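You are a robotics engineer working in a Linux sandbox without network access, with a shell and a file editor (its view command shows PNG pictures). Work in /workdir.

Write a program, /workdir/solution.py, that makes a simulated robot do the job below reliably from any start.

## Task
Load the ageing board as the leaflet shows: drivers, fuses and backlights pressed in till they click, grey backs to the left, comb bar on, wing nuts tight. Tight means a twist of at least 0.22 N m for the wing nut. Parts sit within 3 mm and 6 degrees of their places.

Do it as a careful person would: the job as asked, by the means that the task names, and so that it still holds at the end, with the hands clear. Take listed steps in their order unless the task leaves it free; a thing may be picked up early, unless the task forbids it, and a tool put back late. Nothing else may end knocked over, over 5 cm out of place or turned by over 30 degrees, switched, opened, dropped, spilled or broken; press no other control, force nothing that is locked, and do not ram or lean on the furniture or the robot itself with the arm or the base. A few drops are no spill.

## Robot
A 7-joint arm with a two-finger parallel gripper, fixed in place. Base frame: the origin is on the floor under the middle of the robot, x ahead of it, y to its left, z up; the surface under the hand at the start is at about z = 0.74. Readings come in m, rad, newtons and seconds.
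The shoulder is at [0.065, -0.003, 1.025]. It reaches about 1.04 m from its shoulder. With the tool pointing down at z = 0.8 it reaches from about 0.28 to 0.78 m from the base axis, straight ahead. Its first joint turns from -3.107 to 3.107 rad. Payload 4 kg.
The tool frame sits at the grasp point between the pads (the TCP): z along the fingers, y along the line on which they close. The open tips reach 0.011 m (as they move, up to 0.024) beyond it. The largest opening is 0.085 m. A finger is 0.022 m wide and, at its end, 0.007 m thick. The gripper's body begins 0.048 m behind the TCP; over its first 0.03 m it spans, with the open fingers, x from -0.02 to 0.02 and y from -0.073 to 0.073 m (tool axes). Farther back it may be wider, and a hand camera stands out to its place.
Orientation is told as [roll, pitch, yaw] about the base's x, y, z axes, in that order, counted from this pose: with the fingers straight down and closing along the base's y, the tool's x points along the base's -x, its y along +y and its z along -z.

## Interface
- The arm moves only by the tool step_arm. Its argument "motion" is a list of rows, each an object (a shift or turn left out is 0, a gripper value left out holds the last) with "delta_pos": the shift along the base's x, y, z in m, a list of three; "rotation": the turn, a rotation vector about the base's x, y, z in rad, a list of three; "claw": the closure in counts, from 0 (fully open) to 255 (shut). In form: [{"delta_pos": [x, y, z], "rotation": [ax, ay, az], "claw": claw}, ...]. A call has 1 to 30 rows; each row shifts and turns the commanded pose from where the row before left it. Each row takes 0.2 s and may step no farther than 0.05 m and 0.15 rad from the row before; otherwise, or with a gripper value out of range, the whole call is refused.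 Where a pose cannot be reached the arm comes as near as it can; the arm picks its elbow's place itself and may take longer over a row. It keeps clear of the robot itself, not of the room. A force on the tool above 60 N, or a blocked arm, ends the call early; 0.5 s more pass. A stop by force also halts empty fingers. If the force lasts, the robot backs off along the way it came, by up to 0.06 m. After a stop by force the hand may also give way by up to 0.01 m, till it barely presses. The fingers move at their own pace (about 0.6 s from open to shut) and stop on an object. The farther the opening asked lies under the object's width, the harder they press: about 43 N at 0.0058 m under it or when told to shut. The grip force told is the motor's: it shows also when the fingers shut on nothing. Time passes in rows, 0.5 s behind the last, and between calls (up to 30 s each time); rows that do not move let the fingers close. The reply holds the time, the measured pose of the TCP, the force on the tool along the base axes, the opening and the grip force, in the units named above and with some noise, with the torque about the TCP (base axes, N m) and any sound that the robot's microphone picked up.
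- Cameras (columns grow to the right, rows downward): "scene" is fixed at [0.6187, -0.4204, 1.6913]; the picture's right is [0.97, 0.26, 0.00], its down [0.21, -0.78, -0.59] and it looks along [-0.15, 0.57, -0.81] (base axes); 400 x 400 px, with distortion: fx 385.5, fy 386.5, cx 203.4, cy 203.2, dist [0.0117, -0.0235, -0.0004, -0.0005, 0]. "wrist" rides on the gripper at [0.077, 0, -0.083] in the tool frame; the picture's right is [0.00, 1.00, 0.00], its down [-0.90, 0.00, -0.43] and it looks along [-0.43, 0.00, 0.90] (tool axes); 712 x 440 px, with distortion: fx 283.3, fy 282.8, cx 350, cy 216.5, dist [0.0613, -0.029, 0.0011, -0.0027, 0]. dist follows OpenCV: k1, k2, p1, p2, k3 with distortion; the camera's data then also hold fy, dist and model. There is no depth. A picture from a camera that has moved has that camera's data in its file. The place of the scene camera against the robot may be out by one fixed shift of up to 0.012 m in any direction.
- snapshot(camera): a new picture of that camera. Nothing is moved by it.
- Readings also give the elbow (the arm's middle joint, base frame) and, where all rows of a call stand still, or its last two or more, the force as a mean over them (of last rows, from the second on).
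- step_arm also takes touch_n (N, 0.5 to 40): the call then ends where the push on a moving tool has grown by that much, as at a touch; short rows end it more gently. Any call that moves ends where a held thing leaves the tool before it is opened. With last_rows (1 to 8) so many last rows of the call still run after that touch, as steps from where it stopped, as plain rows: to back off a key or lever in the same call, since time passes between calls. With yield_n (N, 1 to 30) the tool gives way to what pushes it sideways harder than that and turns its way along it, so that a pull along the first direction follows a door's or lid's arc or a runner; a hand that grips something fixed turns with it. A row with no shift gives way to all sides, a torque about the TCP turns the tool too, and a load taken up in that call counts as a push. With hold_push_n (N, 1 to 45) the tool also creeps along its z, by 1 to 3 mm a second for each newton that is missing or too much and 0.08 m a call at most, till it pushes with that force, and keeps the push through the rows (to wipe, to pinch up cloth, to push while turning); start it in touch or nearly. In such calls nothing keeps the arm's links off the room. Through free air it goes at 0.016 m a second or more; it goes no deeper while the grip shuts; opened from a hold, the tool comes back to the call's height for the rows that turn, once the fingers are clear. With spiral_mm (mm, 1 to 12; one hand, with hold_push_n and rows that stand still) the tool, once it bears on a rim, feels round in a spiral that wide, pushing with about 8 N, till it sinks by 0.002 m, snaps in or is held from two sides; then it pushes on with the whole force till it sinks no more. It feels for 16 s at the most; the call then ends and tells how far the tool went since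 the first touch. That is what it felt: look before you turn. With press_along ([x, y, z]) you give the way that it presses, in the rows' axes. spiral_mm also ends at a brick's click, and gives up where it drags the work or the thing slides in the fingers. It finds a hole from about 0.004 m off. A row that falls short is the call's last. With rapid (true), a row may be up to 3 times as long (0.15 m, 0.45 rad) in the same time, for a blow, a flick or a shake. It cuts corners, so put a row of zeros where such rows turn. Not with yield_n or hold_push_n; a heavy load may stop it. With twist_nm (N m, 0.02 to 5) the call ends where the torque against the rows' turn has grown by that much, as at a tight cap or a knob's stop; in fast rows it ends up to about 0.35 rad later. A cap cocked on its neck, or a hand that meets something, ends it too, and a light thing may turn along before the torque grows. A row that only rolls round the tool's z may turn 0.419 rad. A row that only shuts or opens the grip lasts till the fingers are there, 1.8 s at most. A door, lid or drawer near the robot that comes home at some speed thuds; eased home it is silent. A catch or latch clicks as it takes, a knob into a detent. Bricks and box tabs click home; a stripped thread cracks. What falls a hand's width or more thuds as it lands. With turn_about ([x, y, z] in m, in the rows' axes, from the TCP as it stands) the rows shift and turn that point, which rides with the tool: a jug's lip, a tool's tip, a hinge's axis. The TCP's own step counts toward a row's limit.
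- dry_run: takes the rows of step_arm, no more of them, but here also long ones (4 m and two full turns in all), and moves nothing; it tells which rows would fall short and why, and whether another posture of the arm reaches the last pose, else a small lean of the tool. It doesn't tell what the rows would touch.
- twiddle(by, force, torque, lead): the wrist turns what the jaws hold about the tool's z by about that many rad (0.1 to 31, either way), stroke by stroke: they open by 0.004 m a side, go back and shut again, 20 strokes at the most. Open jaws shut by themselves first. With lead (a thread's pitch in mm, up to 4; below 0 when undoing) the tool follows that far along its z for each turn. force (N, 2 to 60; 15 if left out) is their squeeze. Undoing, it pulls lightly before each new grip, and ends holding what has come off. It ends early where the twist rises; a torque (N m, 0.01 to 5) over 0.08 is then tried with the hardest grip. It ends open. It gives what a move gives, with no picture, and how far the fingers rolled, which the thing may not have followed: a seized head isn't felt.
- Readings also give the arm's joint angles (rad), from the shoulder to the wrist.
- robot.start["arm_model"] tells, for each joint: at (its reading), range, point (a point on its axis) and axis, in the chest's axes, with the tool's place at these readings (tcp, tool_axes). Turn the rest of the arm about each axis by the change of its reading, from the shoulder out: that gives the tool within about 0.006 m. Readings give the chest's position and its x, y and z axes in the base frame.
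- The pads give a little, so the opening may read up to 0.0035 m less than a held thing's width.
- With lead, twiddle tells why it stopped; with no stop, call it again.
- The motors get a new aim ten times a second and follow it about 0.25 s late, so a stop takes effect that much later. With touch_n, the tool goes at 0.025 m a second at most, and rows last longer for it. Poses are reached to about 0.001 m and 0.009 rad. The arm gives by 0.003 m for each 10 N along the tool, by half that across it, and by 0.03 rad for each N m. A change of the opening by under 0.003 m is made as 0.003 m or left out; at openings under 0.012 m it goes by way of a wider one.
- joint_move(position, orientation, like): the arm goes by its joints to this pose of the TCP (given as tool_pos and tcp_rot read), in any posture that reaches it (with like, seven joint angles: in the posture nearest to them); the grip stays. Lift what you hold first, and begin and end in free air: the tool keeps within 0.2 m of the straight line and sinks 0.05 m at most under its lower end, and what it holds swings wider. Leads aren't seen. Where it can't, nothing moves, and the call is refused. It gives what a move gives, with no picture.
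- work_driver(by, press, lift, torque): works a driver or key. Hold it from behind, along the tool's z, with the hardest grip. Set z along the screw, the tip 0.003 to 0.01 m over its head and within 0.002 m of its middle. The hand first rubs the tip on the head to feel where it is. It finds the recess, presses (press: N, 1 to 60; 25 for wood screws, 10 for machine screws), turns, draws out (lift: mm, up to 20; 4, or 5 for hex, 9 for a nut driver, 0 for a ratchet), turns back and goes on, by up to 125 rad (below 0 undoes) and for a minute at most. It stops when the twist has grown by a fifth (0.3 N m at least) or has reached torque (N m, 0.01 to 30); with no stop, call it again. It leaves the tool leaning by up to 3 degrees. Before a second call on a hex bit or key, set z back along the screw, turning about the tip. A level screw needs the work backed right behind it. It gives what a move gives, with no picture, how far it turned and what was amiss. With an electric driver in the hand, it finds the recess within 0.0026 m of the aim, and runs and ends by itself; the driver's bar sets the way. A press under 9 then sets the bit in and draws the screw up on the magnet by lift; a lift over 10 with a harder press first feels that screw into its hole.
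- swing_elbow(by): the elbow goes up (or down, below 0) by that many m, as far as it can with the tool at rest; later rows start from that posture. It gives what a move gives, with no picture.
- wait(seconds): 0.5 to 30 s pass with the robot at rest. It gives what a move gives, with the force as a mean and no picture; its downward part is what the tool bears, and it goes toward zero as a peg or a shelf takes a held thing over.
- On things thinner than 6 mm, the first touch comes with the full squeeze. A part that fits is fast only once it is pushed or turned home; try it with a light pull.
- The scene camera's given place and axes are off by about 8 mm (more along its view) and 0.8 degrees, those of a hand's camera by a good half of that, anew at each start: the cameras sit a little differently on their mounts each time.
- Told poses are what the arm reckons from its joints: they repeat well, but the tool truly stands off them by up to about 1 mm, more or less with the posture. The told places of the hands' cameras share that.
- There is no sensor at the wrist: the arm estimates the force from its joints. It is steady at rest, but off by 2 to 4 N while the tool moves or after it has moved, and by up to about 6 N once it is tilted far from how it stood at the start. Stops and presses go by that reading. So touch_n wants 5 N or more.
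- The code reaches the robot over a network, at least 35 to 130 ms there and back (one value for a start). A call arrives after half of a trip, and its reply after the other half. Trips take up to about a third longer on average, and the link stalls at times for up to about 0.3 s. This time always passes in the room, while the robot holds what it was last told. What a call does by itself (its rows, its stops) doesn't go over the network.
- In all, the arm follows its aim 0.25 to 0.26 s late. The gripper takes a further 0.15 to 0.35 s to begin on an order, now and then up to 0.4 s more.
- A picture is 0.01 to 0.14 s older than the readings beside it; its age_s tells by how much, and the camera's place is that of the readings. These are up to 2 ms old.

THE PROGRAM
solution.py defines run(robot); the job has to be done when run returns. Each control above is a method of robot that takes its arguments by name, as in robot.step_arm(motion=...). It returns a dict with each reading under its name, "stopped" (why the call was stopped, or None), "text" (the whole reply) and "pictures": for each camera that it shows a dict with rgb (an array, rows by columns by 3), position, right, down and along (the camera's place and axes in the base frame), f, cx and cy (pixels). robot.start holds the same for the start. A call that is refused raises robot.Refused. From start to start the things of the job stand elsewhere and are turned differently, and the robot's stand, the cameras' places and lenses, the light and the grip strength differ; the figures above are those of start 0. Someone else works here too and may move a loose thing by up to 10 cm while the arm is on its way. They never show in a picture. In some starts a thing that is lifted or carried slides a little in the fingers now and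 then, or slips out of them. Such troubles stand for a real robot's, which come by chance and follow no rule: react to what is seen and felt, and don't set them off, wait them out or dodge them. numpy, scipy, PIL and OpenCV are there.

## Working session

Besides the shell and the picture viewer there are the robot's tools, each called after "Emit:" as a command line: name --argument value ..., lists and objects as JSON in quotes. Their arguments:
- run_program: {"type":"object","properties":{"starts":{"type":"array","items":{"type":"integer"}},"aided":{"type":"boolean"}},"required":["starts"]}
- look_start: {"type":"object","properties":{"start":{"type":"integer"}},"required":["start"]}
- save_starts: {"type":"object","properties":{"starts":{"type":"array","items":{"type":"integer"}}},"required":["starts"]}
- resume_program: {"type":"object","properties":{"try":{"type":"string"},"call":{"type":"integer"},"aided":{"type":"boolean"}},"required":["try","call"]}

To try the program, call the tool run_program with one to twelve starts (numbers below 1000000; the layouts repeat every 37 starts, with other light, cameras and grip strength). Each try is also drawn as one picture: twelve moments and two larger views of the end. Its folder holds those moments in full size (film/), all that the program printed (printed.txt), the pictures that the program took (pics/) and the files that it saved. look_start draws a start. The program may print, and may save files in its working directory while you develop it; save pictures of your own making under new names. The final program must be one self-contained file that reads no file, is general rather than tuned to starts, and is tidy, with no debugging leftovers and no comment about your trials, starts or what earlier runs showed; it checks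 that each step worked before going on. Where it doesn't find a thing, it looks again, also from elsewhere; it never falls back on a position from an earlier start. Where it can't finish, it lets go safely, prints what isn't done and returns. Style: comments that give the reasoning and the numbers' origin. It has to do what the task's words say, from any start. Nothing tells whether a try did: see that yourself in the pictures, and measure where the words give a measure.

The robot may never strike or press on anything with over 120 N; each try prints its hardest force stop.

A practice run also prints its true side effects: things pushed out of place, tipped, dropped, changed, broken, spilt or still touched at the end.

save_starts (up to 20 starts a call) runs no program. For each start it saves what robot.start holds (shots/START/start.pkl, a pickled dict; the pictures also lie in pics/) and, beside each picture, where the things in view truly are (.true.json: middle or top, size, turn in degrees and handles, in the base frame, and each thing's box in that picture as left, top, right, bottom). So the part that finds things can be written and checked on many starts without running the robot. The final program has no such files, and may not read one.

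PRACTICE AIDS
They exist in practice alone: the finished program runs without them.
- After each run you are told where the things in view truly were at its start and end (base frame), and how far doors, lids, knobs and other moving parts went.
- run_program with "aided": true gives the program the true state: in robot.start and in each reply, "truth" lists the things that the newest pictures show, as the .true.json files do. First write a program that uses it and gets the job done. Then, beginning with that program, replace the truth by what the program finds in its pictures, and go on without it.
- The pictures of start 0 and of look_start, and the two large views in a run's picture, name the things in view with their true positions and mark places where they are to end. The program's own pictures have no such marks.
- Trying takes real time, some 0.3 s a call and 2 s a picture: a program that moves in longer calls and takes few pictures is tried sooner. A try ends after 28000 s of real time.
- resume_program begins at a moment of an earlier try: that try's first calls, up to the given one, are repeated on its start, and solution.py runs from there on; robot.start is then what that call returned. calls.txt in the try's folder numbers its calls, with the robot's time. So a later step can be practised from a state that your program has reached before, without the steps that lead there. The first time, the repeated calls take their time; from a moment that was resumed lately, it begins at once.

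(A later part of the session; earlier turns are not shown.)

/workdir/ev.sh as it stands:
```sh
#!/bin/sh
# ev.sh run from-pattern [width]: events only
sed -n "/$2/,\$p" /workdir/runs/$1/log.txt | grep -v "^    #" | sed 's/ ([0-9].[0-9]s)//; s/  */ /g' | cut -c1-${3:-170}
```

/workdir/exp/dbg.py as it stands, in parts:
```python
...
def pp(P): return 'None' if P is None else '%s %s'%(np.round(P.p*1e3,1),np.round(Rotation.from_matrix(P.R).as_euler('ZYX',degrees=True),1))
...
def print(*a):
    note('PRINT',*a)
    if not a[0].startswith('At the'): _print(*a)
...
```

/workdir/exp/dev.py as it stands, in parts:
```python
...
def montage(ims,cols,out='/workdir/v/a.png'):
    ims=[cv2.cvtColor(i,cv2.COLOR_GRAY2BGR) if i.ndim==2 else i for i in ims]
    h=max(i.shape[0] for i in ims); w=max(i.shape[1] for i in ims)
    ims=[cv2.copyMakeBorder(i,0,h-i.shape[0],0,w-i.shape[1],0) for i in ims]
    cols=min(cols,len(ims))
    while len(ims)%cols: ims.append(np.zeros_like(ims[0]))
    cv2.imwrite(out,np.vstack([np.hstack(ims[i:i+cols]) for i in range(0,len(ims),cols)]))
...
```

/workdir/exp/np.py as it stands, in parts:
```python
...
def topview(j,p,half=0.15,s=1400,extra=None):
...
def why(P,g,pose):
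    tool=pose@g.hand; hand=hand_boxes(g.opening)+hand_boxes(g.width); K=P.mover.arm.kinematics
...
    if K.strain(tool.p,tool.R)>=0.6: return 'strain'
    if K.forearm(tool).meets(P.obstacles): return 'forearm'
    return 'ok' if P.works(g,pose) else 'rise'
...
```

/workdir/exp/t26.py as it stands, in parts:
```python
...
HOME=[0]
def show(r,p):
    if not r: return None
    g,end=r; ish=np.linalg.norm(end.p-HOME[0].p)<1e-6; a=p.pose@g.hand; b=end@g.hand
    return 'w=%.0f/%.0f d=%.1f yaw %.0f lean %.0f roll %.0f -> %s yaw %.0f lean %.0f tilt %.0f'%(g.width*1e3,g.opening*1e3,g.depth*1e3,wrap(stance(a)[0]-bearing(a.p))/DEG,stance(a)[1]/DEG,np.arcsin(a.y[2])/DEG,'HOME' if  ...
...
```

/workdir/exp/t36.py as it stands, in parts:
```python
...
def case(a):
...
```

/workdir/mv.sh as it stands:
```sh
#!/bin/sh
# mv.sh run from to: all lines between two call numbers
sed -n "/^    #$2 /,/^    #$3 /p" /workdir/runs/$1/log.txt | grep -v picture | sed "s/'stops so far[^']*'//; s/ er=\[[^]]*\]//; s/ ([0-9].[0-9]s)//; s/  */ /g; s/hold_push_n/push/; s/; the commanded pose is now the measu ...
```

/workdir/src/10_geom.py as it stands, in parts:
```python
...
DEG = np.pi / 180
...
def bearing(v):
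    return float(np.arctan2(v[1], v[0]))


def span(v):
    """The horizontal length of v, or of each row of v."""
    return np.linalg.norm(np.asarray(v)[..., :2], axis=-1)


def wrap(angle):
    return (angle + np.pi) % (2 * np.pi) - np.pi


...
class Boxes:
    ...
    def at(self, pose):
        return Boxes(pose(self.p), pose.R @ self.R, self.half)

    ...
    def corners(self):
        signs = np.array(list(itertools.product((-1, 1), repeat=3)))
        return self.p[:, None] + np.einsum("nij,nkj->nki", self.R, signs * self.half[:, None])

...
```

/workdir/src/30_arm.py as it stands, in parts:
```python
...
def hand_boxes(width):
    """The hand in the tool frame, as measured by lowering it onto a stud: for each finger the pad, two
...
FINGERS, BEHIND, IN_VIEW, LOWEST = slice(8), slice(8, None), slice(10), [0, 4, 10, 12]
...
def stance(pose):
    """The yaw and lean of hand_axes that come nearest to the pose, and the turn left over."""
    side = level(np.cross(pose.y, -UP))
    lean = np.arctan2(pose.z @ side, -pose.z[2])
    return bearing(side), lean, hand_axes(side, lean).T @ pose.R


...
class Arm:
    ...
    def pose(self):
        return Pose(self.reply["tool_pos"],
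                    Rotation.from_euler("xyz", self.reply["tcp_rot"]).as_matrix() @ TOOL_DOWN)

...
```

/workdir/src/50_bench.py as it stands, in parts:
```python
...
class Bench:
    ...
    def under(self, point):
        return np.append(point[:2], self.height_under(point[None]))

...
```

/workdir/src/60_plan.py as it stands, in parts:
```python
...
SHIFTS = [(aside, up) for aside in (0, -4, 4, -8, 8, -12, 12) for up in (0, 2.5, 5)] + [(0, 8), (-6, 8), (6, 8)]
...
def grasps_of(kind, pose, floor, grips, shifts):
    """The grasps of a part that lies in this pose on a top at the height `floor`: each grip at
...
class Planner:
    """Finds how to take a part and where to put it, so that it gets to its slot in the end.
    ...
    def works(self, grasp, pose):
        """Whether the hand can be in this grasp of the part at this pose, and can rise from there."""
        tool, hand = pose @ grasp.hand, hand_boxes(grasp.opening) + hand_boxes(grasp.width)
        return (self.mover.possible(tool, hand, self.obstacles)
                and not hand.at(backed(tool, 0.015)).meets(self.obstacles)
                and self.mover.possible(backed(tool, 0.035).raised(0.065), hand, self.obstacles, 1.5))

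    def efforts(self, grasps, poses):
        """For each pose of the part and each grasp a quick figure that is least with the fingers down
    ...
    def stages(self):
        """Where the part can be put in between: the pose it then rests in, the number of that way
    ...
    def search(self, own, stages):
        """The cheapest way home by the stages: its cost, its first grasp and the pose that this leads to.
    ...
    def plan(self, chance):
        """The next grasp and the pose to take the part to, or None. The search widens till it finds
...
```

```bash
cd /workdir && cat exp/np.py exp/t26.py exp/mc.py; cat > exp/t52.py <<'E'
# t52.py run:n ... : plan and top view for a case
quiet=1
exec(open('/workdir/exp/t36.py').read())
ims=[]
for a in sys.argv[1:]:
    j,p,slot=case(a); b=j.bench; HOME[0]=b.board@slot.pose; P=Planner(j.mover,p,HOME[0])
    G=list(grasps_of(p.kind,p.pose,b.under(p.middle)[2],p.kind.grips+p.kind.spare_grips,SHIFTS))
    print(a,p.kind.name,pp(p.pose),'z',p.pose.z,'spots',[(s[:2]*1e3).round() for s in P.spots],len(G),collections.Counter(why(P,g,p.pose) for g in G).most_common(5),show(P.plan(0),p))
    for g in sorted((g for g in G if P.works(g,p.pose)),key=lambda g:g.cost)[:14]:
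        t=p.pose@g.hand; print('   cost %.1f w %.1f d %.1f yaw %.0f lean %.0f'%(g.cost,g.width*1e3,g.depth*1e3,wrap(stance(t)[0]-bearing(t.p))/DEG,stance(t)[1]/DEG),'ang to axis %.0f'%(np.arccos(-g.hand.z[2])/DEG))
    ims.append(topview(j,p,0.3,1200))
montage(ims,2)
E
python exp/t52.py 039s163:830
```

```text
exec(open('/workdir/exp/dev.py').read())
import re,collections
def parse_pose(s):
    a,b=re.findall(r'\[(.*?)\]',s)[:2]
    return Pose(np.array(a.split(),float)*MM,Rotation.from_euler('ZYX',np.array(b.split(),float),degrees=True).as_matrix())
def noplans(run):
    n=None; slot=None; out=[]
    for l in open(f'/workdir/runs/{run}/log.txt'):
        m=re.match(r'    #(\d+) picture',l)
        if m: n=int(m[1])
        if l.startswith('== '): slot=l[3:].strip()
        if l.startswith('  plan NONE'):
            P=parse_pose(l)
            if not out or out[-1][2]!=slot or np.linalg.norm(out[-1][3].p-P.p)>5*MM: out.append((run,n,slot,P))
    return out
def scene(run,n,name,P):
    j=state(run,n); b=j.bench
    slot=[s for s in leaflet_steps(b.zone_colours) if s.name==name][0]
    ps=[p for p in b.parts if (p.kind,p.colour,p.fitted)==(slot.kind,slot.colour,False)]
    p=min(ps,key=lambda p:0.01 if p.pose is None else np.linalg.norm(p.pose.p-P.p))
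    b.enter(p,P)
    return j,p,slot
def topview(j,p,half=0.15,s=1400,extra=None):
    b=j.bench; c=p.middle; im=np.full((int(2*half*s),)*2+(3,),255,'u1')
    def px(q): return np.rint(np.column_stack([(c[1]-q[:,1]+half)*s,(c[0]-q[:,0]+half)*s])).astype(np.int32)
    def dr(B,col,fill=False):
        for k in np.argsort(B.p[:,2]+B.extent()[:,2]):
            q=B.corners()[k]; h=cv2.convexHull(px(q))
            if fill:
                g=int(np.clip(230-(q[:,2].max()-b.table)*2000,40,230)); cv2.fillConvexPoly(im,h,(g,g,g))
            cv2.polylines(im,[h],True,col,1)
    dr(b.tops()+b.known(p),(0,0,0),True); dr(p.kind.boxes.at(p.pose),(0,0,255))
    for q in px(b.specks): cv2.circle(im,tuple(map(int,q)),1,(255,0,0),-1)
    if extra is not None: dr(extra,(0,160,0))
    return im
def why(P,g,pose):
    tool=pose@g.hand; hand=hand_boxes(g.opening)+hand_boxes(g.width); K=P.mover.arm.kinematics
    hit=[k%14 for k in range(28) if hand[[k]].at(tool).meets(P.obstacles)]
    if hit: return 'hit:'+'+'.join(sorted({('pad','l1','l2','l3')[h%4] if h<8 else ('knuckle','body','wrist','wrist','cam','cam2')[h-8] for h in hit}))
    if K.strain(tool.p,tool.R)>=0.6: return 'strain'
    if K.forearm(tool).meets(P.obstacles): return 'forearm'
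    return 'ok' if P.works(g,pose) else 'rise'
CASES=[c for r in (sys.argv[1:] if __name__=='__main__' and sys.argv[1:] and 'start' in sys.argv[1] else ['025_start%d'%s for s in (0,3,6,7)]) for c in noplans(r)]
if __name__=='__main__':
    ims=[]
    for k,c in enumerate(CASES):
        j,p,slot=scene(*c); b=j.bench; P=Planner(j.mover,p,b.board@slot.pose)
        G=list(grasps_of(p.kind,p.pose,b.under(p.middle)[2],p.kind.grips+p.kind.spare_grips,SHIFTS))
        print(k,c[:3],pp(c[3]),'r=%.2f'%span(p.middle),len(G),collections.Counter(why(P,g,p.pose) for g in G[::3]).most_common(4))
        im=topview(j,p,0.12 if p.kind is not BAR else 0.2,1400 if p.kind is not BAR else 840); cv2.putText(im,str(k),(5,20),0,0.7,(0,0,255),2); ims.append(im)
    montage(ims,4)
_scene=scene
def scene(*c):
    j,p,slot=_scene(*c)
    if p.kind is TUBE: p.pose=p.pose.turned(turn_onto(p.pose.x,level(np.cross(UP,p.pose.z))),p.pose.p)
    return j,p,slot
# plans for every kind and rest on a free spot
exec(open('/workdir/exp/dev.py').read())
HOME=[0]
def show(r,p):
    if not r: return None
    g,end=r; ish=np.linalg.norm(end.p-HOME[0].p)<1e-6; a=p.pose@g.hand; b=end@g.hand
    return 'w=%.0f/%.0f d=%.1f yaw %.0f lean %.0f roll %.0f -> %s yaw %.0f lean %.0f tilt %.0f'%(g.width*1e3,g.opening*1e3,g.depth*1e3,wrap(stance(a)[0]-bearing(a.p))/DEG,stance(a)[1]/DEG,np.arcsin(a.y[2])/DEG,'HOME' if ish else 'stage',wrap(stance(b)[0]-bearing(b.p))/DEG,stance(b)[1]/DEG,end.tilt/DEG)
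def setup(run,k):
    """the bench with slots 0..k-1 filled"""
    n=[int(l.split('#')[1].split()[0]) for l in open(f'/workdir/runs/{run}/log.txt').read().split('== white driver')[1].split('\n') if 'picture' in l][0]
    j=state(run,n); b=j.bench; slots=leaflet_steps(b.zone_colours)
    for s in slots[:k+1]:
        p=[p for p in b.parts if (p.kind,p.colour,p.fitted)==(s.kind,s.colour,False)][0]
        if s is not slots[k]: p.pose=b.board@s.pose; p.fitted=True
    return j,p,slots[k]
def chain(j,p,slot):
    out=[]; b=j.bench; HOME[0]=b.board@slot.pose
    for _ in range(5):
        t=time.time(); r=Planner(j.mover,p,b.board@slot.pose).plan(0); out.append('%s (%.0fs)'%(show(r,p),time.time()-t))
        if not r or 'HOME' in out[-1]: break
        R=r[1].R
        if p.kind is NUT and r[1].tilt<0.5: R=turn(UP*bearing(r[1].x))
        p.pose=r[1] if p.kind is FUSE and r[1].tilt<0.1 else p.kind.resting(R,b.under(r[1](p.kind.middle)))
    return out
if __name__=='__main__':
  rng=np.random.default_rng(int(sys.argv[2]))
  run=sys.argv[1]
  for k,rests in ((1,DRIVER.rests),(4,FUSE.rests),(10,CARD.rests),(15,TUBE.rests[1:]),(18,NUT.rests+[turn(EX*95*DEG)@turn(UP*20*DEG)])):
    for i,R in enumerate(rests):
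        j,p,slot=setup(run,k); b=j.bench
        if p.pose is None: p.pose=Pose([.5,0,.74])
        spot=b.free_spots(p,b.board.p)[0]; p.pose=p.kind.resting(turn(UP*rng.uniform(0,6.28))@R,spot)
        print(p.kind.name,i,' | '.join(chain(j,p,slot)))
import os
quiet=1
exec(open('/workdir/exp/t36.py').read())
RUNS=['032_start%d'%s for s in (114,118,121,125,127,129)]
def sample(seed,kind=DRIVER,rmin=0.74):
    rng=np.random.default_rng(seed)
    j,p,slot=setup(RUNS[seed%len(RUNS)],int(rng.integers(3)) if kind is DRIVER else 18+int(rng.integers(2))); b=j.bench
    b.keep_specks(np.zeros(len(b.specks),bool))
    while True:
        q=b.plate.p+np.append(rng.uniform(-0.27,0.27,2),0)
        if span(q-b.plate.p)>0.27 or not rmin<span(q)<0.925: continue
        R=turn(UP*rng.uniform(0,6.28))@(DRIVER.rests[int(rng.random()<0.15)] if kind is DRIVER else NUT.rests[rng.choice([1,2])])
        P=kind.resting(R,b.under(q))
        if kind.boxes.at(P).grown(-0.5*MM).meets(b.known(p)+b.tops()) or b.inland(q[None])[0]<0.03: continue
        p.pose=P; p.measured=True; return j,p,slot
def anyg(j,p,slot,shifts=SHIFTS):
    b=j.bench; P=Planner(j.mover,p,b.board@slot.pose)
    return any(P.works(g,p.pose) for sh in (SHIFTS[:1],shifts[1:]) for g in grasps_of(p.kind,p.pose,b.under(p.middle)[2],p.kind.grips+p.kind.spare_grips,sh))
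def skewed(j,p,slot,offs,shifts=SHIFTS[:1]+SHIFTS[-4:-3]):
    P0=p.pose
    try:
        for a in offs:
            p.pose=P0.turned(UP*a*DEG,p.middle)
            if anyg(j,p,slot,shifts): return abs(a)
    finally: p.pose=P0
def notubes(j,p,slot,f):
    T=[(t,t.pose) for t in j.bench.parts if t.kind is TUBE]
    for t,_ in T: t.pose=None
    r=f()
    for t,P in T: t.pose=P
    return r
if sys.argv[0].endswith('mc.py'):
  for seed in range(int(sys.argv[1]),int(sys.argv[2])):
    j,p,slot=sample(seed)
    if anyg(j,p,slot): print(seed,'ok',flush=True); continue
    offs=(10,-10,20,-20,30,-30,45)
    print(seed,'r=%.3f'%span(p.middle),(j.bench.plate.inv()(p.middle)[:2]*1e3).round(),'skew',skewed(j,p,slot,offs),'notubes',notubes(j,p,slot,lambda:anyg(j,p,slot)),'both',notubes(j,p,slot,lambda:skewed(j,p,slot,(0,)+offs)),flush=True)
039s163:830 wing nut [511.4 121.2 747. ] [ 92.4 -17.  -89.6] z [-0.999 -0.044  0.007] spots [array([500., 120.]), array([420., 200.]), array([360., 280.]), array([560.,  40.]), array([680., 360.]), array([600., 440.]), array([120., 620.])] 649 [('hit:l1+pad', 273), ('hit:pad', 108), ('hit:l1+l2+pad', 101), ('strain', 79), ('ok', 30)] w=37/47 d=3.6 yaw -11 lean 0 roll -0 -> stage yaw -11 lean 0 tilt 90
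   cost 1.3 w 37.1 d 3.6 yaw -11 lean 0 ang to axis 90
   cost 1.6 w 37.1 d 3.6 yaw -11 lean 0 ang to axis 90
   cost 1.6 w 37.1 d 3.6 yaw -11 lean 0 ang to axis 90
   cost 1.9 w 37.1 d 3.2 yaw -11 lean 5 ang to axis 85
   cost 1.9 w 37.1 d 3.1 yaw -11 lean -5 ang to axis 95
   cost 1.9 w 37.1 d 3.6 yaw -11 lean 0 ang to axis 90
   cost 2.1 w 37.1 d 3.3 yaw -11 lean 0 ang to axis 90
   cost 2.1 w 37.1 d 3.3 yaw -11 lean -5 ang to axis 95
   cost 21.6 w 37.1 d 3.1 yaw -11 lean 5 ang to axis 85
   cost 21.9 w 37.1 d 2.8 yaw -11 lean -5 ang to axis 95
   cost 22.0 w 37.1 d 3.0 yaw -11 lean -10 ang to axis 100
   cost 22.3 w 37.1 d 2.8 yaw -11 lean -20 ang to axis 110
   cost 22.3 w 37.1 d 2.5 yaw -11 lean -25 ang to axis 115
   cost 22.3 w 37.1 d 2.7 yaw -11 lean 5 ang to axis 85
```

View /workdir/v/a.png

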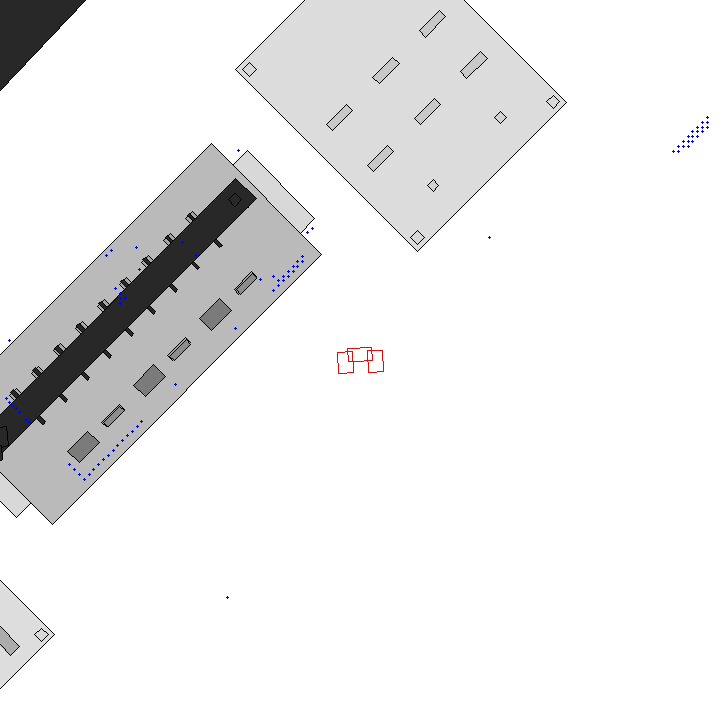

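```bash
cd /workdir && cat > exp/t53.py <<'E'
quiet=1
exec(open('/workdir/exp/t36.py').read())
for a in sys.argv[1:]:
    j,p,slot=case(a); b=j.bench; HOME[0]=b.board@slot.pose; P=Planner(j.mover,p,HOME[0])
    G=sorted((g for g in grasps_of(p.kind,p.pose,b.under(p.middle)[2],p.kind.grips+p.kind.spare_grips,SHIFTS) if P.works(g,p.pose)),key=lambda g:g.cost)
    S=list(P.stages())
    print(a,'board r %.3f'%span(HOME[0].p),P.search(G,S)[0])
    for g in G[:8]:
        t=p.pose@g.hand
        C=collections.Counter(); ok=[]
        for rest,way,rel in S:
            for pose,cost in rel:
                for tw in p.kind.twins:
                    e=P.efforts([g],[pose@tw])[0,0]
                    tool=pose@tw@g.hand
                    lean=stance(tool)[1]/DEG
                    if np.isfinite(e): C[(way,round(pose.tilt/DEG),round(lean),why(P,g,pose@tw))]+=1
                    elif abs(lean-12.5)<58 and abs(tool.y[2])<.77:
                        low=hand_boxes(g.opening)[LOWEST].at(tool).corners()[...,2].min(1)-b.table
                        C[(way,round(pose.tilt/DEG),round(lean),'low%s'%(low*1e3).round() if low.min()<0 else 'strain0')]+=1
        print('cost %.1f d %.1f lean %.0f'%(g.cost,g.depth*1e3,stance(t)[1]/DEG),dict(C))
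E
python exp/t53.py 039s163:830; cat src/30_arm.py | sed -n 1,130p
```

```text
039s163:830 board r 0.674 16.313949075221167
cost 1.3 d 3.6 lean 0 {(2, 121, 34, 'low[-10.   3.  48.  82.]'): 84}
cost 1.6 d 3.6 lean 0 {(2, 121, 34, 'low[-8.  5. 50. 84.]'): 84}
cost 1.6 d 3.6 lean 0 {(2, 121, 34, 'low[-12.   1.  46.  80.]'): 84}
cost 1.9 d 3.2 lean 5 {(2, 121, 39, 'low[-6.  6. 44. 85.]'): 84}
cost 1.9 d 3.1 lean -5 {(2, 121, 29, 'low[-12.   1.  53.  80.]'): 84}
cost 1.9 d 3.6 lean 0 {(2, 121, 34, 'low[-14.  -2.  44.  78.]'): 84}
cost 2.1 d 3.3 lean 0 {(2, 121, 34, 'low[-6.  7. 52. 86.]'): 84}
cost 2.1 d 3.3 lean -5 {(2, 121, 29, 'low[-14.  -1.  51.  78.]'): 84}


# ---------------------------------------------------------------- the arm

TOOL_DOWN = np.diag([-1.0, 1.0, -1.0])      # the tool's axes at roll = pitch = yaw = 0
DOWN = [0.0, 0.0, -1.0]
FULL_OPEN = 0.0853
WRIST = 0.31                                # from the TCP back to where the wrist bends (arm_model)
CAMERA = np.array([0.077, 0.0, -0.083])     # the hand camera's place in the tool frame


def tip_reach(width):
    """How far the finger tips stand beyond the TCP. The fingers swing on 57.5 mm links, which
    gives the stated 11 mm when open and 24 mm when shut."""
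    return np.sqrt(0.0575 ** 2 - (width / 2 - 0.0056) ** 2) - 0.033


@functools.lru_cache(maxsize=256)
def hand_boxes(width):
    """The hand in the tool frame, as measured by lowering it onto a stud: for each finger the pad, two
    steps of its backing and its link; then the knuckles, the gripper's body, the round wrist (two boxes
    crosswise), the hand camera and the arm's own camera housing."""
    y, tip, body = width / 2 / MM, tip_reach(width) / MM, 63 + 10 * (width / FULL_OPEN) ** 2
    fingers = [box((-x, x), (s * (y + inner), s * (y + outer)), (tip - back, tip - front)) for s in (-1, 1)
               for x, inner, outer, front, back in ((11, 0, 7.5, 0, 39), (11, 3, 11.5, 6, 13), (13.5, 3, 15.5, 13, 39),
                                                    (16, 1, 33, 39, 59))]
    return Boxes.around(*fingers, centred(0, 0, 16, min(y + 42, body), (-50, tip - 59)),
                        centred(0, 0, 20, body, (-78, -48)),
                        centred(0, 0, 50, 36, (-360, -76)), centred(0, 0, 36, 50, (-360, -76)),
                        box((40, 105), (-28, 28), (-112, -57)), box((40, 86), (-45, 45), (-190, -135)))


# Of the hand's boxes: the fingers, all behind them, what the hand camera sees, and what may be lowest.
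FINGERS, BEHIND, IN_VIEW, LOWEST = slice(8), slice(8, None), slice(10), [0, 4, 10, 12]


def hand_axes(side, lean=0.0):
    """Tool axes with the camera on the level side `side`; lean > 0 swings the fingers that way."""
    x = level(side)
    y = np.cross(-UP, x)
    return turn(y * lean) @ np.column_stack([x, y, -UP])


def tips_at(R, point):
    """The tool's pose with axes R that has the shut finger tips (22 by 15 mm) standing on the point.
    If they lean, they stand on a corner."""
    return pose_with(R, UP * tip_reach(0), point + UP * (np.abs(R[2, :2]) @ mm(11, 7.5)))


def rising(tool):
    """The steepest way up that slides along the pads' faces."""
    return unit(UP - tool.y[2] * tool.y)


def backed(tool, distance):
    return tool.shifted(distance * rising(tool))


def stance(pose):
    """The yaw and lean of hand_axes that come nearest to the pose, and the turn left over."""
    side = level(np.cross(pose.y, -UP))
    lean = np.arctan2(pose.z @ side, -pose.z[2])
    return bearing(side), lean, hand_axes(side, lean).T @ pose.R


def sweep(a, b, bulge, step=0.03, swing=0.12):
    """Poses on the way from a to b. The wrist goes round the base on an arc, which bulges outwards by
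    so much. The hand yaws the way round that keeps its camera from passing the robot's side, where
    the last joint ends."""
    ends = []
    for pose in (a, b):
        yaw, lean, rest = stance(pose)
        wrist = pose.p - WRIST * pose.z
        ends.append([span(wrist), bearing(wrist), pose.p[2], wrap(yaw - bearing(wrist)), lean,
                     *Rotation.from_matrix(rest).as_rotvec()])

    def poses(count):
        for k, (radius, out, z, yaw, lean, *rest) in enumerate(np.linspace(*ends, count + 1)):
            R, radius = hand_axes(heading(out + yaw), lean) @ turn(rest), radius + bulge * np.sin(np.pi * k / count)
            yield Pose([*(radius * heading(out) + WRIST * R[:, 2])[:2], z], R)

    trial = list(poses(10))
    pace = max(max(np.linalg.norm(q.p - p.p) / step, np.linalg.norm(turn_between(p.R, q.R)) / swing)
               for p, q in zip(trial, trial[1:]))
    return list(poses(int(10 * pace) + 1))


class Kinematics:
    """The arm's joint angles with the elbow at its highest, where the third joint is at 0."""

    def __init__(self, start):
        chest = Pose(start["chest position"], np.array(start["chest axes"]).T)
        first, shoulder, _, elbow, _, wrist, _ = chest(start["arm_model"]["point"])
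        self.shoulder = np.append(first[:2], shoulder[2])
        self.upper, self.lower = np.linalg.norm(elbow - shoulder), np.linalg.norm(wrist - elbow)

    def angles(self, p, R):
        """The seven angles for a tool pose, or for arrays of poses; NaN where the arm is too short."""
        x, y, z = np.moveaxis(p - WRIST * R[..., 2] - self.shoulder, -1, 0)
        bend = (x * x + y * y + z * z - self.upper ** 2 - self.lower ** 2) / (2 * self.upper * self.lower)
        q1, q4 = np.arctan2(y, x), np.arccos(np.where(np.abs(bend) < 1, bend, np.nan))
        q2 = np.arctan2(np.hypot(x, y), z) - np.arctan2(self.lower * np.sin(q4), self.upper + self.lower * np.cos(q4))
        # The last three joints are the Euler angles of the tool in a frame whose z is the forearm.
        forearm = Rotation.from_euler("ZY", np.nan_to_num(np.stack([q1, q2 + q4], -1))).as_matrix()
        M = forearm.swapaxes(-1, -2) @ R
        return np.stack([q1, q2, 0 * q1, q4, -np.arctan2(M[..., 1, 2], M[..., 0, 2]),
                         np.arccos(np.clip(M[..., 2, 2], -1, 1)), np.arctan2(M[..., 2, 1], M[..., 2, 0])], -1)

    def strain(self, p, R):
        """Grows as the joints near their ends, and is infinite at them. A nearly straight elbow cannot
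        follow small corrections, and a nearly straight wrist may flip over."""
        q = self.angles(p, R)[..., 3:]
        outside = np.abs(q - [1.475, 0, 1.1, 0]) - [0.775, 1.6, 0.6, 2.4]       # of the ranges that are easy
        strain = 0.05 * (q[..., 1] ** 2 + q[..., 3] ** 2) + np.maximum(outside, 0) @ [2, 2, 3, 2]
        return np.where((outside < [0.2, 0.5, 0.25, 0.5]).all(-1), strain, np.inf)

    def forearm(self, tool):
        """A box round the arm from the elbow to the wrist."""
        q = self.angles(tool.p, tool.R)
        frame = Pose(tool.p - WRIST * tool.z, turn(UP * q[0]) @ turn(EY * (q[1] + q[3])))
        return Boxes.around(box((-50, 50), (-50, 50), (-self.lower / MM, 0))).at(frame)


class Arm:
    """Moves by poses instead of rows, and keeps the last readings, the sounds heard and the twists felt.

    The arm follows its commanded pose with a dead band of 1 mm and 0.009 rad. Rows are counted
    from that commanded pose, so it is tracked here as `aim`; counting from the measured pose
    would add the dead band twice.
    """
```

```bash
cd /workdir && grep -n -i "force" runs/039_start192/log.txt | grep -v "hold_push\|mean" | cut -c1-400 | head; cat runs/039_start192/printed.txt; ./ev.sh 039_start192 "== fuse of the orange" 170 | head -24
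```

```text
1070:    #705 2 t=1406 p=[544.8  20.1 769.7] e=[ 3.   0.3 10.4] er=[-0.1 -0.4 -0.2] F=[-3.23 -1.42  6.13] Tz=0.22 w=14.7 ['stopped in row 2: the force on the tool passed its limit at 60 N (the readings are from after the stop); the commanded pose is now the measured one']
The board is loaded.
== fuse of the orange zone
 plan fuse w=5/15 d=5.0 yaw 141 lean -30 roll 0 -> HOME yaw 125 lean -30 at [600. 109. 763.] tilt 0
 refit #297 fuse share 0.83 moved [-1.8 0.2 -0.2] rot [ 4.2 -4.2 -0.5] 
 in_hand #304 foot d(tool)=[0. 0.1 0.1] rot [ 0. -0.2 -0. ] share 0.89/0.89 
 board_near #304 d=[ 0.3 -0. 0.3]
 line_up tool home [603.9 104.9 804.4]
 push 20 F=[-1.15 -3.44 13.12] 
 push 28 F=[ 1.92 -2.14 19.05] 
 push 35 F=[ 5.54 -2.64 22.21] 
 push 2 F=[ 4.92 -0.52 9.06] 
 push 2 F=[ 5.34 -0.57 4.2 ] 
 push 2 F=[ 5.85 -0.51 2.5 ] 
 push 25 F=[-0.66 -2.96 19.65] 
 push 35 F=[ 0.39 -6.27 26.99] 
 seat fuse of the orange zone True d=[ 1.4 -0.9 -3.7]
 push 2 F=[-0.29 -5.47 10.5 ] 
 push 2 F=[ 0.15 -5.42 4.26] 
 push 2 F=[-0.25 -4.49 2.85] 
 touch 4.2
 push 20 F=[-0.55 -0.04 12.11] 
 push 30 F=[-3.47 1.89 18.33] CLICK
 push 2 F=[-2.85 1.69 8.42] CLICK
 push 2 F=[-3.62 1.73 4.51] CLICK
 push 2 F=[-3.24 1.35 3.15] CLICK
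```

```bash
cd /workdir && sed -n 130,270p src/30_arm.py
```

```text
    """

    STILL = {"delta_pos": [0.0, 0.0, 0.0]}
    GIVE, SWAY = 0.46 * MM, 0.15 * MM       # the arm yields upwards and outwards by this for each newton of a push

    def __init__(self, robot):
        self.robot, self.reply = robot, robot.start
        self.kinematics = Kinematics(robot.start)
        self.aim, self.sounds, self.twists = self.pose, "", []

    @property
    def pose(self):
        return Pose(self.reply["tool_pos"],
                    Rotation.from_euler("xyz", self.reply["tcp_rot"]).as_matrix() @ TOOL_DOWN)

    @property
    def width(self):
        return self.reply["width"]

    @property
    def force(self):
        return np.array(self.reply.get("mean force", self.reply["contact_force"]))

    @property
    def joints(self):
        return np.array(self.reply["joint angles"])

    def call(self, name, **arguments):
        try:
            self.reply = getattr(self.robot, name)(**arguments)
        except self.robot.Refused as refusal:
            raise Trouble(f"{name} was refused: {refusal}") from None
        self.sounds += str(self.reply.get("heard", ""))
        self.twists.append(self.reply["wrist_torque"][2])
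        return self.reply["stopped"]

    def rows(self, rows, **options):
        """Runs rows in as many calls as they need. Returns why it stopped early, or None."""
        for k in range(0, len(rows), 30):
            for row in rows[k:k + 30]:
                self.aim = self.aim.nudged(row.get("delta_pos", [0.0] * 3) + row.get("rotation", [0.0] * 3))
            stopped = self.call("step_arm", motion=rows[k:k + 30], **options)
            if "out of reach" in self.reply["text"]:
                self.aim = self.pose
                raise Trouble("the arm does not reach")
            if stopped:
                return stopped
        return None

    def path(self, poses, step=0.048, swing=0.148):
        """Rows from the commanded pose through the given poses in straight lines."""
        rows, last = [], self.aim
        for pose in poses:
            shift, rotation = pose.p - last.p, turn_between(last.R, pose.R)
            n = int(max(np.linalg.norm(shift) / step, np.linalg.norm(rotation) / swing)) + 1
            rows += [{"delta_pos": (shift / n).tolist(), "rotation": (rotation / n).tolist()}] * n
            last = pose
        return rows

    def move(self, *poses, step=0.048, opening=None):
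        """A move through free air."""
        rows = self.path(poses, step) + [self.STILL] * 3       # the arm takes a second to settle
        if opening is not None:
            rows[0] = dict(rows[0], claw=self.claw(opening))
        stopped = self.rows(rows)
        off = np.concatenate([self.pose.p - self.aim.p, turn_between(self.aim.R, self.pose.R)])
        if stopped:
            self.aim = self.pose
            raise Trouble(f"a move was stopped: {stopped}")
        # Beyond the dead band the commanded pose is not where it was thought to be.
        if np.linalg.norm(off[:3]) > 2.5 * MM or np.linalg.norm(off[3:]) > 0.025:
            self.aim = self.pose
        else:
            self.aim = self.aim.nudged(0.2 * off)

    def lower(self, z, touch, way=UP):
        """Goes down along the line `way` to the height z, or till it meets `touch` newtons. Returns by
        how much it stayed above z."""
        def level_with(height):
            return self.aim.shifted(way * (height - self.aim.p[2]) / way[2])

        if self.rows(self.path([level_with(z)], 4 * MM), touch_n=touch):
            self.aim = level_with(self.pose.p[2])
        return self.pose.p[2] - z

    def press(self, force, rows=(STILL,) * 5, **options):
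        """Pushes straight down through the rows. Returns why it stopped early, or None.
        A spiral leaves the aim where the tool is."""
        stopped = self.rows(list(rows), hold_push_n=force, press_along=DOWN, **options)
        base = self.pose if options else self.aim
        self.aim = base.raised(self.pose.p[2] - self.GIVE * self.force[2] - base.p[2])
        return stopped

    @staticmethod
    def roll_rows(angle, pace):
        n = int(abs(angle) / pace) + 1
        return [{"rotation": [0.0, 0.0, angle / n]}] * n

    def roll(self, angle, pace=0.14, **options):
        """Turns about the upright by `pace` rad a row. Returns why it stopped early, or None."""
        stopped = self.rows(self.roll_rows(angle, pace), **options)
        if stopped:
            self.aim = self.pose
        return stopped

    def push(self, force):
        """Brings the downward push to `force`. Unlike a press it does not follow a thing that gives way,
        and it makes up for the sway, which would jam a part in its socket."""
        shift = (self.force[2] - force) * (self.GIVE * UP + self.SWAY * level(self.aim.p))
        self.rows(self.path([self.aim.shifted(shift)], 4 * MM) + [self.STILL] * 3)

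    def ease_off(self):
        """Takes the push away without pulling. Up to 4 N may be the reading's own error."""
        for _ in range(3):
            if self.force[2] > 4:
                self.push(2)

    def raise_elbow(self):
        """Rows let the elbow drift sideways, and in the end the wrist's joints run out of travel."""
        if abs(self.joints[2]) > 0.45 and self.joints[1] > 0.2:
            self.call("swing_elbow", by=0.3)

    @property
    def twisted(self):
        """Whether the wrist has flipped over, which turns its first and last joints by half a turn."""
        return np.abs(self.joints - self.kinematics.angles(self.aim.p, self.aim.R))[4:].max() > 2

    def joint_move(self, pose, like):
        angles = Rotation.from_matrix(pose.R @ TOOL_DOWN).as_euler("xyz")
        self.call("joint_move", position=pose.p.tolist(), orientation=angles.tolist(), like=list(map(float, like)))
        self.aim = self.pose

    @staticmethod
    def claw(opening):
        return int(np.clip(round((FULL_OPEN - opening) * 3000), 0, 255))    # 3 counts to the mm

    def grip(self, opening):
        self.rows([{"claw": self.claw(opening)}, self.STILL])
```

```bash
cd /workdir && ./mv.sh 039_start192 680 712 220; echo; ./mv.sh 039_start192 886 896 220;  ./mv.sh 039_start192 922 931 220
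```

```text
 #681 7 t=1350 p=[572.9 22.4 826.9] e=[-0.9 -0.5 -0.5] F=[-1.97 0.09 -0.95] w=85.1 
 #683 7 t=1352 p=[495.5 -56.6 826.9] e=[-0.8 -0.2 -0.5] F=[ 1.03 -0.08 -0.43] w=85.1 
 match #680 white wing nut g=12 n=0 score -0.31 [554.3 12.6 751.4] [ 71.1 -73. 152.8] 
 match #680 white wing nut g=54 n=28 score 0.79 [566.9 19.8 746.7] [ 94.7 -17.2 88.4] 
 match #680 white wing nut g=154 n=0 score 0.81 [567. 19.8 746.5] [-85.3 17. -87.6] 
 ENTER white wing nut [567. 19.8 746.5] [-85.3 17. -87.6]
 plan wing nut w=37/47 d=3.2 yaw 3 lean -30 roll 0 -> stage yaw -76 lean 31 at [517. 44. 745.] tilt 28
 #685 9 t=1366 p=[586.3 21. 799.6] e=[-0.1 -0.3 -0.2] F=[-1.09 -0.69 -1.22] w=47.3 
 refit #686 wing nut share 0.81 moved [0.7 0.5 0.2] rot [0. 0.1 0.3] 
 #687 4 t=1368 p=[586.2 22. 789.7] e=[-0.9 0.2 -0.2] F=[-0.52 -0.54 -2.39] w=47.3 
 #688 8{'touch_n': 7} t=1370 p=[587.2 22.1 763.1] e=[0.3 0.3 2.1] F=[-0.1 -0.5 0.6] w=47.3 ['touch']
 #689 2 t=1372 p=[587.6 22.3 765.2] e=[0.7 0.5 2.1] F=[0.49 0.4 2.32] w=0.0 
 !! Job.pick: Trouble('the wing nut is not in the fingers as it should be')
PRINT At the left wing nut: the wing nut is not in the fingers as it should be.
 #690 2 t=1373 p=[587.6 22.3 765.2] e=[0.7 0.5 2.1] F=[0.97 1.21 3.39] w=0.0 
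 #691 2 t=1375 p=[587. 21.8 763.3] e=[ 0.1 -0. 0.2] F=[ 0.79 -0.11 1.9 ] w=46.5 
 #692 6 t=1376 p=[587.2 21.8 797.9] e=[ 0.3 -0. -0.2] F=[ 0.93 -1.57 -2.04] w=46.5 
 recovered likely [567.7 20.2 746.7] [-85. 17. -87.7]
 examine for white wing nut at [578. 21. 747.]
 #693 4 t=1378 p=[587.2 21.8 838.1] e=[ 0.2 -0. 0. ] F=[0.56 0.07 0.03] w=46.5 
 #694 9 t=1380 p=[507.7 94.6 857.8] e=[ 0.1 -0. 0.1] F=[-0.21 -0.57 -0.58] w=85.1 
 #695 5 t=1382 p=[507.7 94.3 827.3] e=[ 0.1 -0.3 -0.4] F=[ 0.7 -1.91 -0.73] w=85.1 
 #697 7 t=1384 p=[591. 21.5 827.4] e=[-0. 0. -0.3] F=[ 0.18 -1.94 0.16] w=85.1 
 #699 7 t=1386 p=[512.9 -57.2 827.3] e=[-0.3 0.3 -0.4] F=[-0.6 -0.53 -0.29] w=85.1 
 match #696 white wing nut g=12 n=0 score -0.44 [564.8 19.2 747.4] [97.6 28.8 88.8] 
 match #696 white wing nut g=154 n=0 score 0.82 [537. 32.3 746.9] [-158.5 17.6 -89.6] 
 ENTER white wing nut [537. 32.3 746.9] [-158.5 17.6 -89.6]
 plan wing nut w=37/47 d=3.5 yaw -71 lean -5 roll -0 -> stage yaw -77 lean 58 at [155. 519. 745.] tilt 28
 #701 14 t=1400 p=[542.1 19.9 797.6] e=[ 0.3 -0.1 -0.6] F=[-0.81 -0.52 -1.38] w=46.5 
 refit #702 wing nut share 0.76 moved [-0. -0.1 0.1] rot [0. 0. 0.1] 
 #703 4 t=1402 p=[541.7 19.3 788. ] e=[-0.1 -0.6 -0.3] F=[-1.72 -1.08 0.12] w=46.5 
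 #704 8{'touch_n': 7} t=1404 p=[542. 19.7 761.5] e=[ 0.2 -0.1 2.2] F=[-3.5 -1.2 2.5] w=46.5 
 #705 2 t=1406 p=[544.8 20.1 769.7] e=[ 3. 0.3 10.4] F=[-3.23 -1.42 6.13] w=14.7 ['stopped in row 2: the force on the tool passed its limit at 60 N (the readings are from after the stop)']
 !! Job.pick: Trouble('the wing nut is not in the fingers as it should be')
PRINT At the left wing nut: the wing nut is not in the fingers as it should be.
 #706 4 t=1408 p=[544.4 20.1 769.7] e=[2. 0.3 8.5] F=[ 1.9 -0.68 1.03] w=14.7 
 push 2 F=[ 1.9 -0.68 1.03] 
 #707 2 t=1409 p=[544.3 20. 769.7] e=[1.9 0.2 8.5] F=[ 2.54 -0.37 1.02] w=14.7 
 #708 2 t=1411 p=[544.1 19.8 768.6] e=[ 1.7 -0. 7.4] F=[-0.05 -0.68 1.07] w=46.9 
 #709 6 t=1412 p=[542.9 20. 804. ] e=[0.5 0.2 7.8] F=[ 0.69 -0.73 -2.15] w=46.9 
 recovered likely [537. 32.2 746.9] [-158.4 17.6 -89.6]
 examine for white wing nut at [541. 23. 747.]
 #710 14 t=1416 p=[470.6 95.6 826.9] e=[ 0.4 -0.4 -0.7] F=[ 2.07 -1.54 -0.6 ] w=85.1 
 #712 7 t=1418 p=[554.2 22.9 826.6] e=[ 0.2 -0.4 -1. ] F=[-0.61 -1.4 -0.86] w=85.1 

 #886 8{'touch_n': 7} t=1826 p=[686.8 -44.8 764.6] e=[-0.3 -0.3 1.7] F=[-1.7 -1.4 2.7] w=46.5 
 #887 2 t=1828 p=[687.6 -45.1 766.1] e=[ 0.5 -0.6 3.2] F=[-1.67 -1.86 3.45] w=36.7 
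 #888 6 t=1830 p=[686.9 -44.4 798.3] e=[-0.2 0.1 0.4] F=[ 1.43 -2.34 -2.42] w=36.7 
 #889 4 t=1832 p=[687.3 -44.2 807.9] e=[ 0.2 0.3 -0.1] F=[-1.48 -0.99 -1.89] w=36.7 
 #890 10 t=1834 p=[517.4 40.2 806.9] e=[0.2 0.2 0.4] F=[-0.43 -0.56 -0.23] w=36.7 
 #in
 in_hand #891 foot d(tool)=[0.2 0.3 0.1] rot [ 0.1 0.6 -0.3] share 0.94/0.98 
 #892 4 t=1836 p=[517.3 40.7 798.8] e=[0.2 0.3 0.1] F=[ 0.08 -2.03 -1.56] w=36.7 
 #893 10{'touch_n': 7} t=1837 p=[517. 39.9 783.7] e=[-0.2 -0.5 24. ] F=[-0.2 -1.7 -0.1] w=5.3 ['stopped in row 4: the held thing left the tool']
 !! Job.sink: Trouble('the wing nut is not in the fingers as it should be')
 !! Job.set_down: Trouble('the wing nut is not in the fingers as it should be')
PRINT At the right wing nut: the wing nut is not in the fingers as it should be.
 #894 2 t=1838 p=[516.9 39.8 783.7] e=[-0.3 -0.6 0. ] F=[-0.27 -2.26 -0.53] w=0.0 
 #895 2 t=1840 p=[516.9 39.9 783.7] e=[-0.3 -0.5 0. ] F=[-0.25 -2.29 -0.58] w=46.5 
 #896 6 t=1842 p=[516.8 40.1 818.7] e=[-0.4 -0.4 0. ] F=[ 0.7 -1.46 -1.7 ] w=46.5 
 match #918 white wing nut g=12 n=0 score 0.86 [589.3 25.1 747. ] [118.7 -17.3 -89.4] 
 ENTER white wing nut [589.3 25.1 747. ] [118.7 -17.3 -89.4]
 plan wing nut w=37/47 d=3.6 yaw -153 lean -10 roll 0 -> stage yaw -74 lean 65 at [278. 641. 744.] tilt 15
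 #923 15 t=1894 p=[507.8 -18. 814.4] e=[-0.1 0.2 -0.1] F=[ 0.03 -0.97 -1.38] w=46.9 
 #924 swing q=[-0. 0.63 0.11 1.81 -0.16 0.72 -1.15]
 #925 14 t=1899 p=[577.8 18.8 799.1] e=[-0.1 0. 0.2] F=[ 0.53 -0.67 0.63] w=46.9 
 refit #926 wing nut share 0.81 moved [-0.1 0.6 0.1] rot [-0. -0. -0.3] 
 #927 4 t=1901 p=[578. 19.6 789.5] e=[0.2 0.2 0.5] F=[-0.19 -1.61 -0.38] w=46.9 
 #928 8{'touch_n': 7} t=1904 p=[577.6 20.1 762.4] e=[-0.2 0.7 2.4] F=[-1.3 -1. 1.9] w=46.9 ['touch']
 #929 2 t=1905 p=[579.9 17.4 766.7] e=[ 2.1 -2. 4.3] F=[-1.28 -3.01 6.49] w=14.7 
 !! Job.pick: Trouble('the wing nut is not in the fingers as it should be')
PRINT At the right wing nut: the wing nut is not in the fingers as it should be.
 #930 4 t=1907 p=[579.8 17.6 766.7] e=[ 1.3 -1.9 2.2] F=[ 0.15 -3.59 4.53] w=14.7 
 push 2 F=[ 0.15 -3.59 4.53] 
 #931 4 t=1908 p=[579.6 18.8 766.7] e=[ 0.7 -0.7 1.1] F=[-0.4 -2.89 2.5 ] w=14.7 
```

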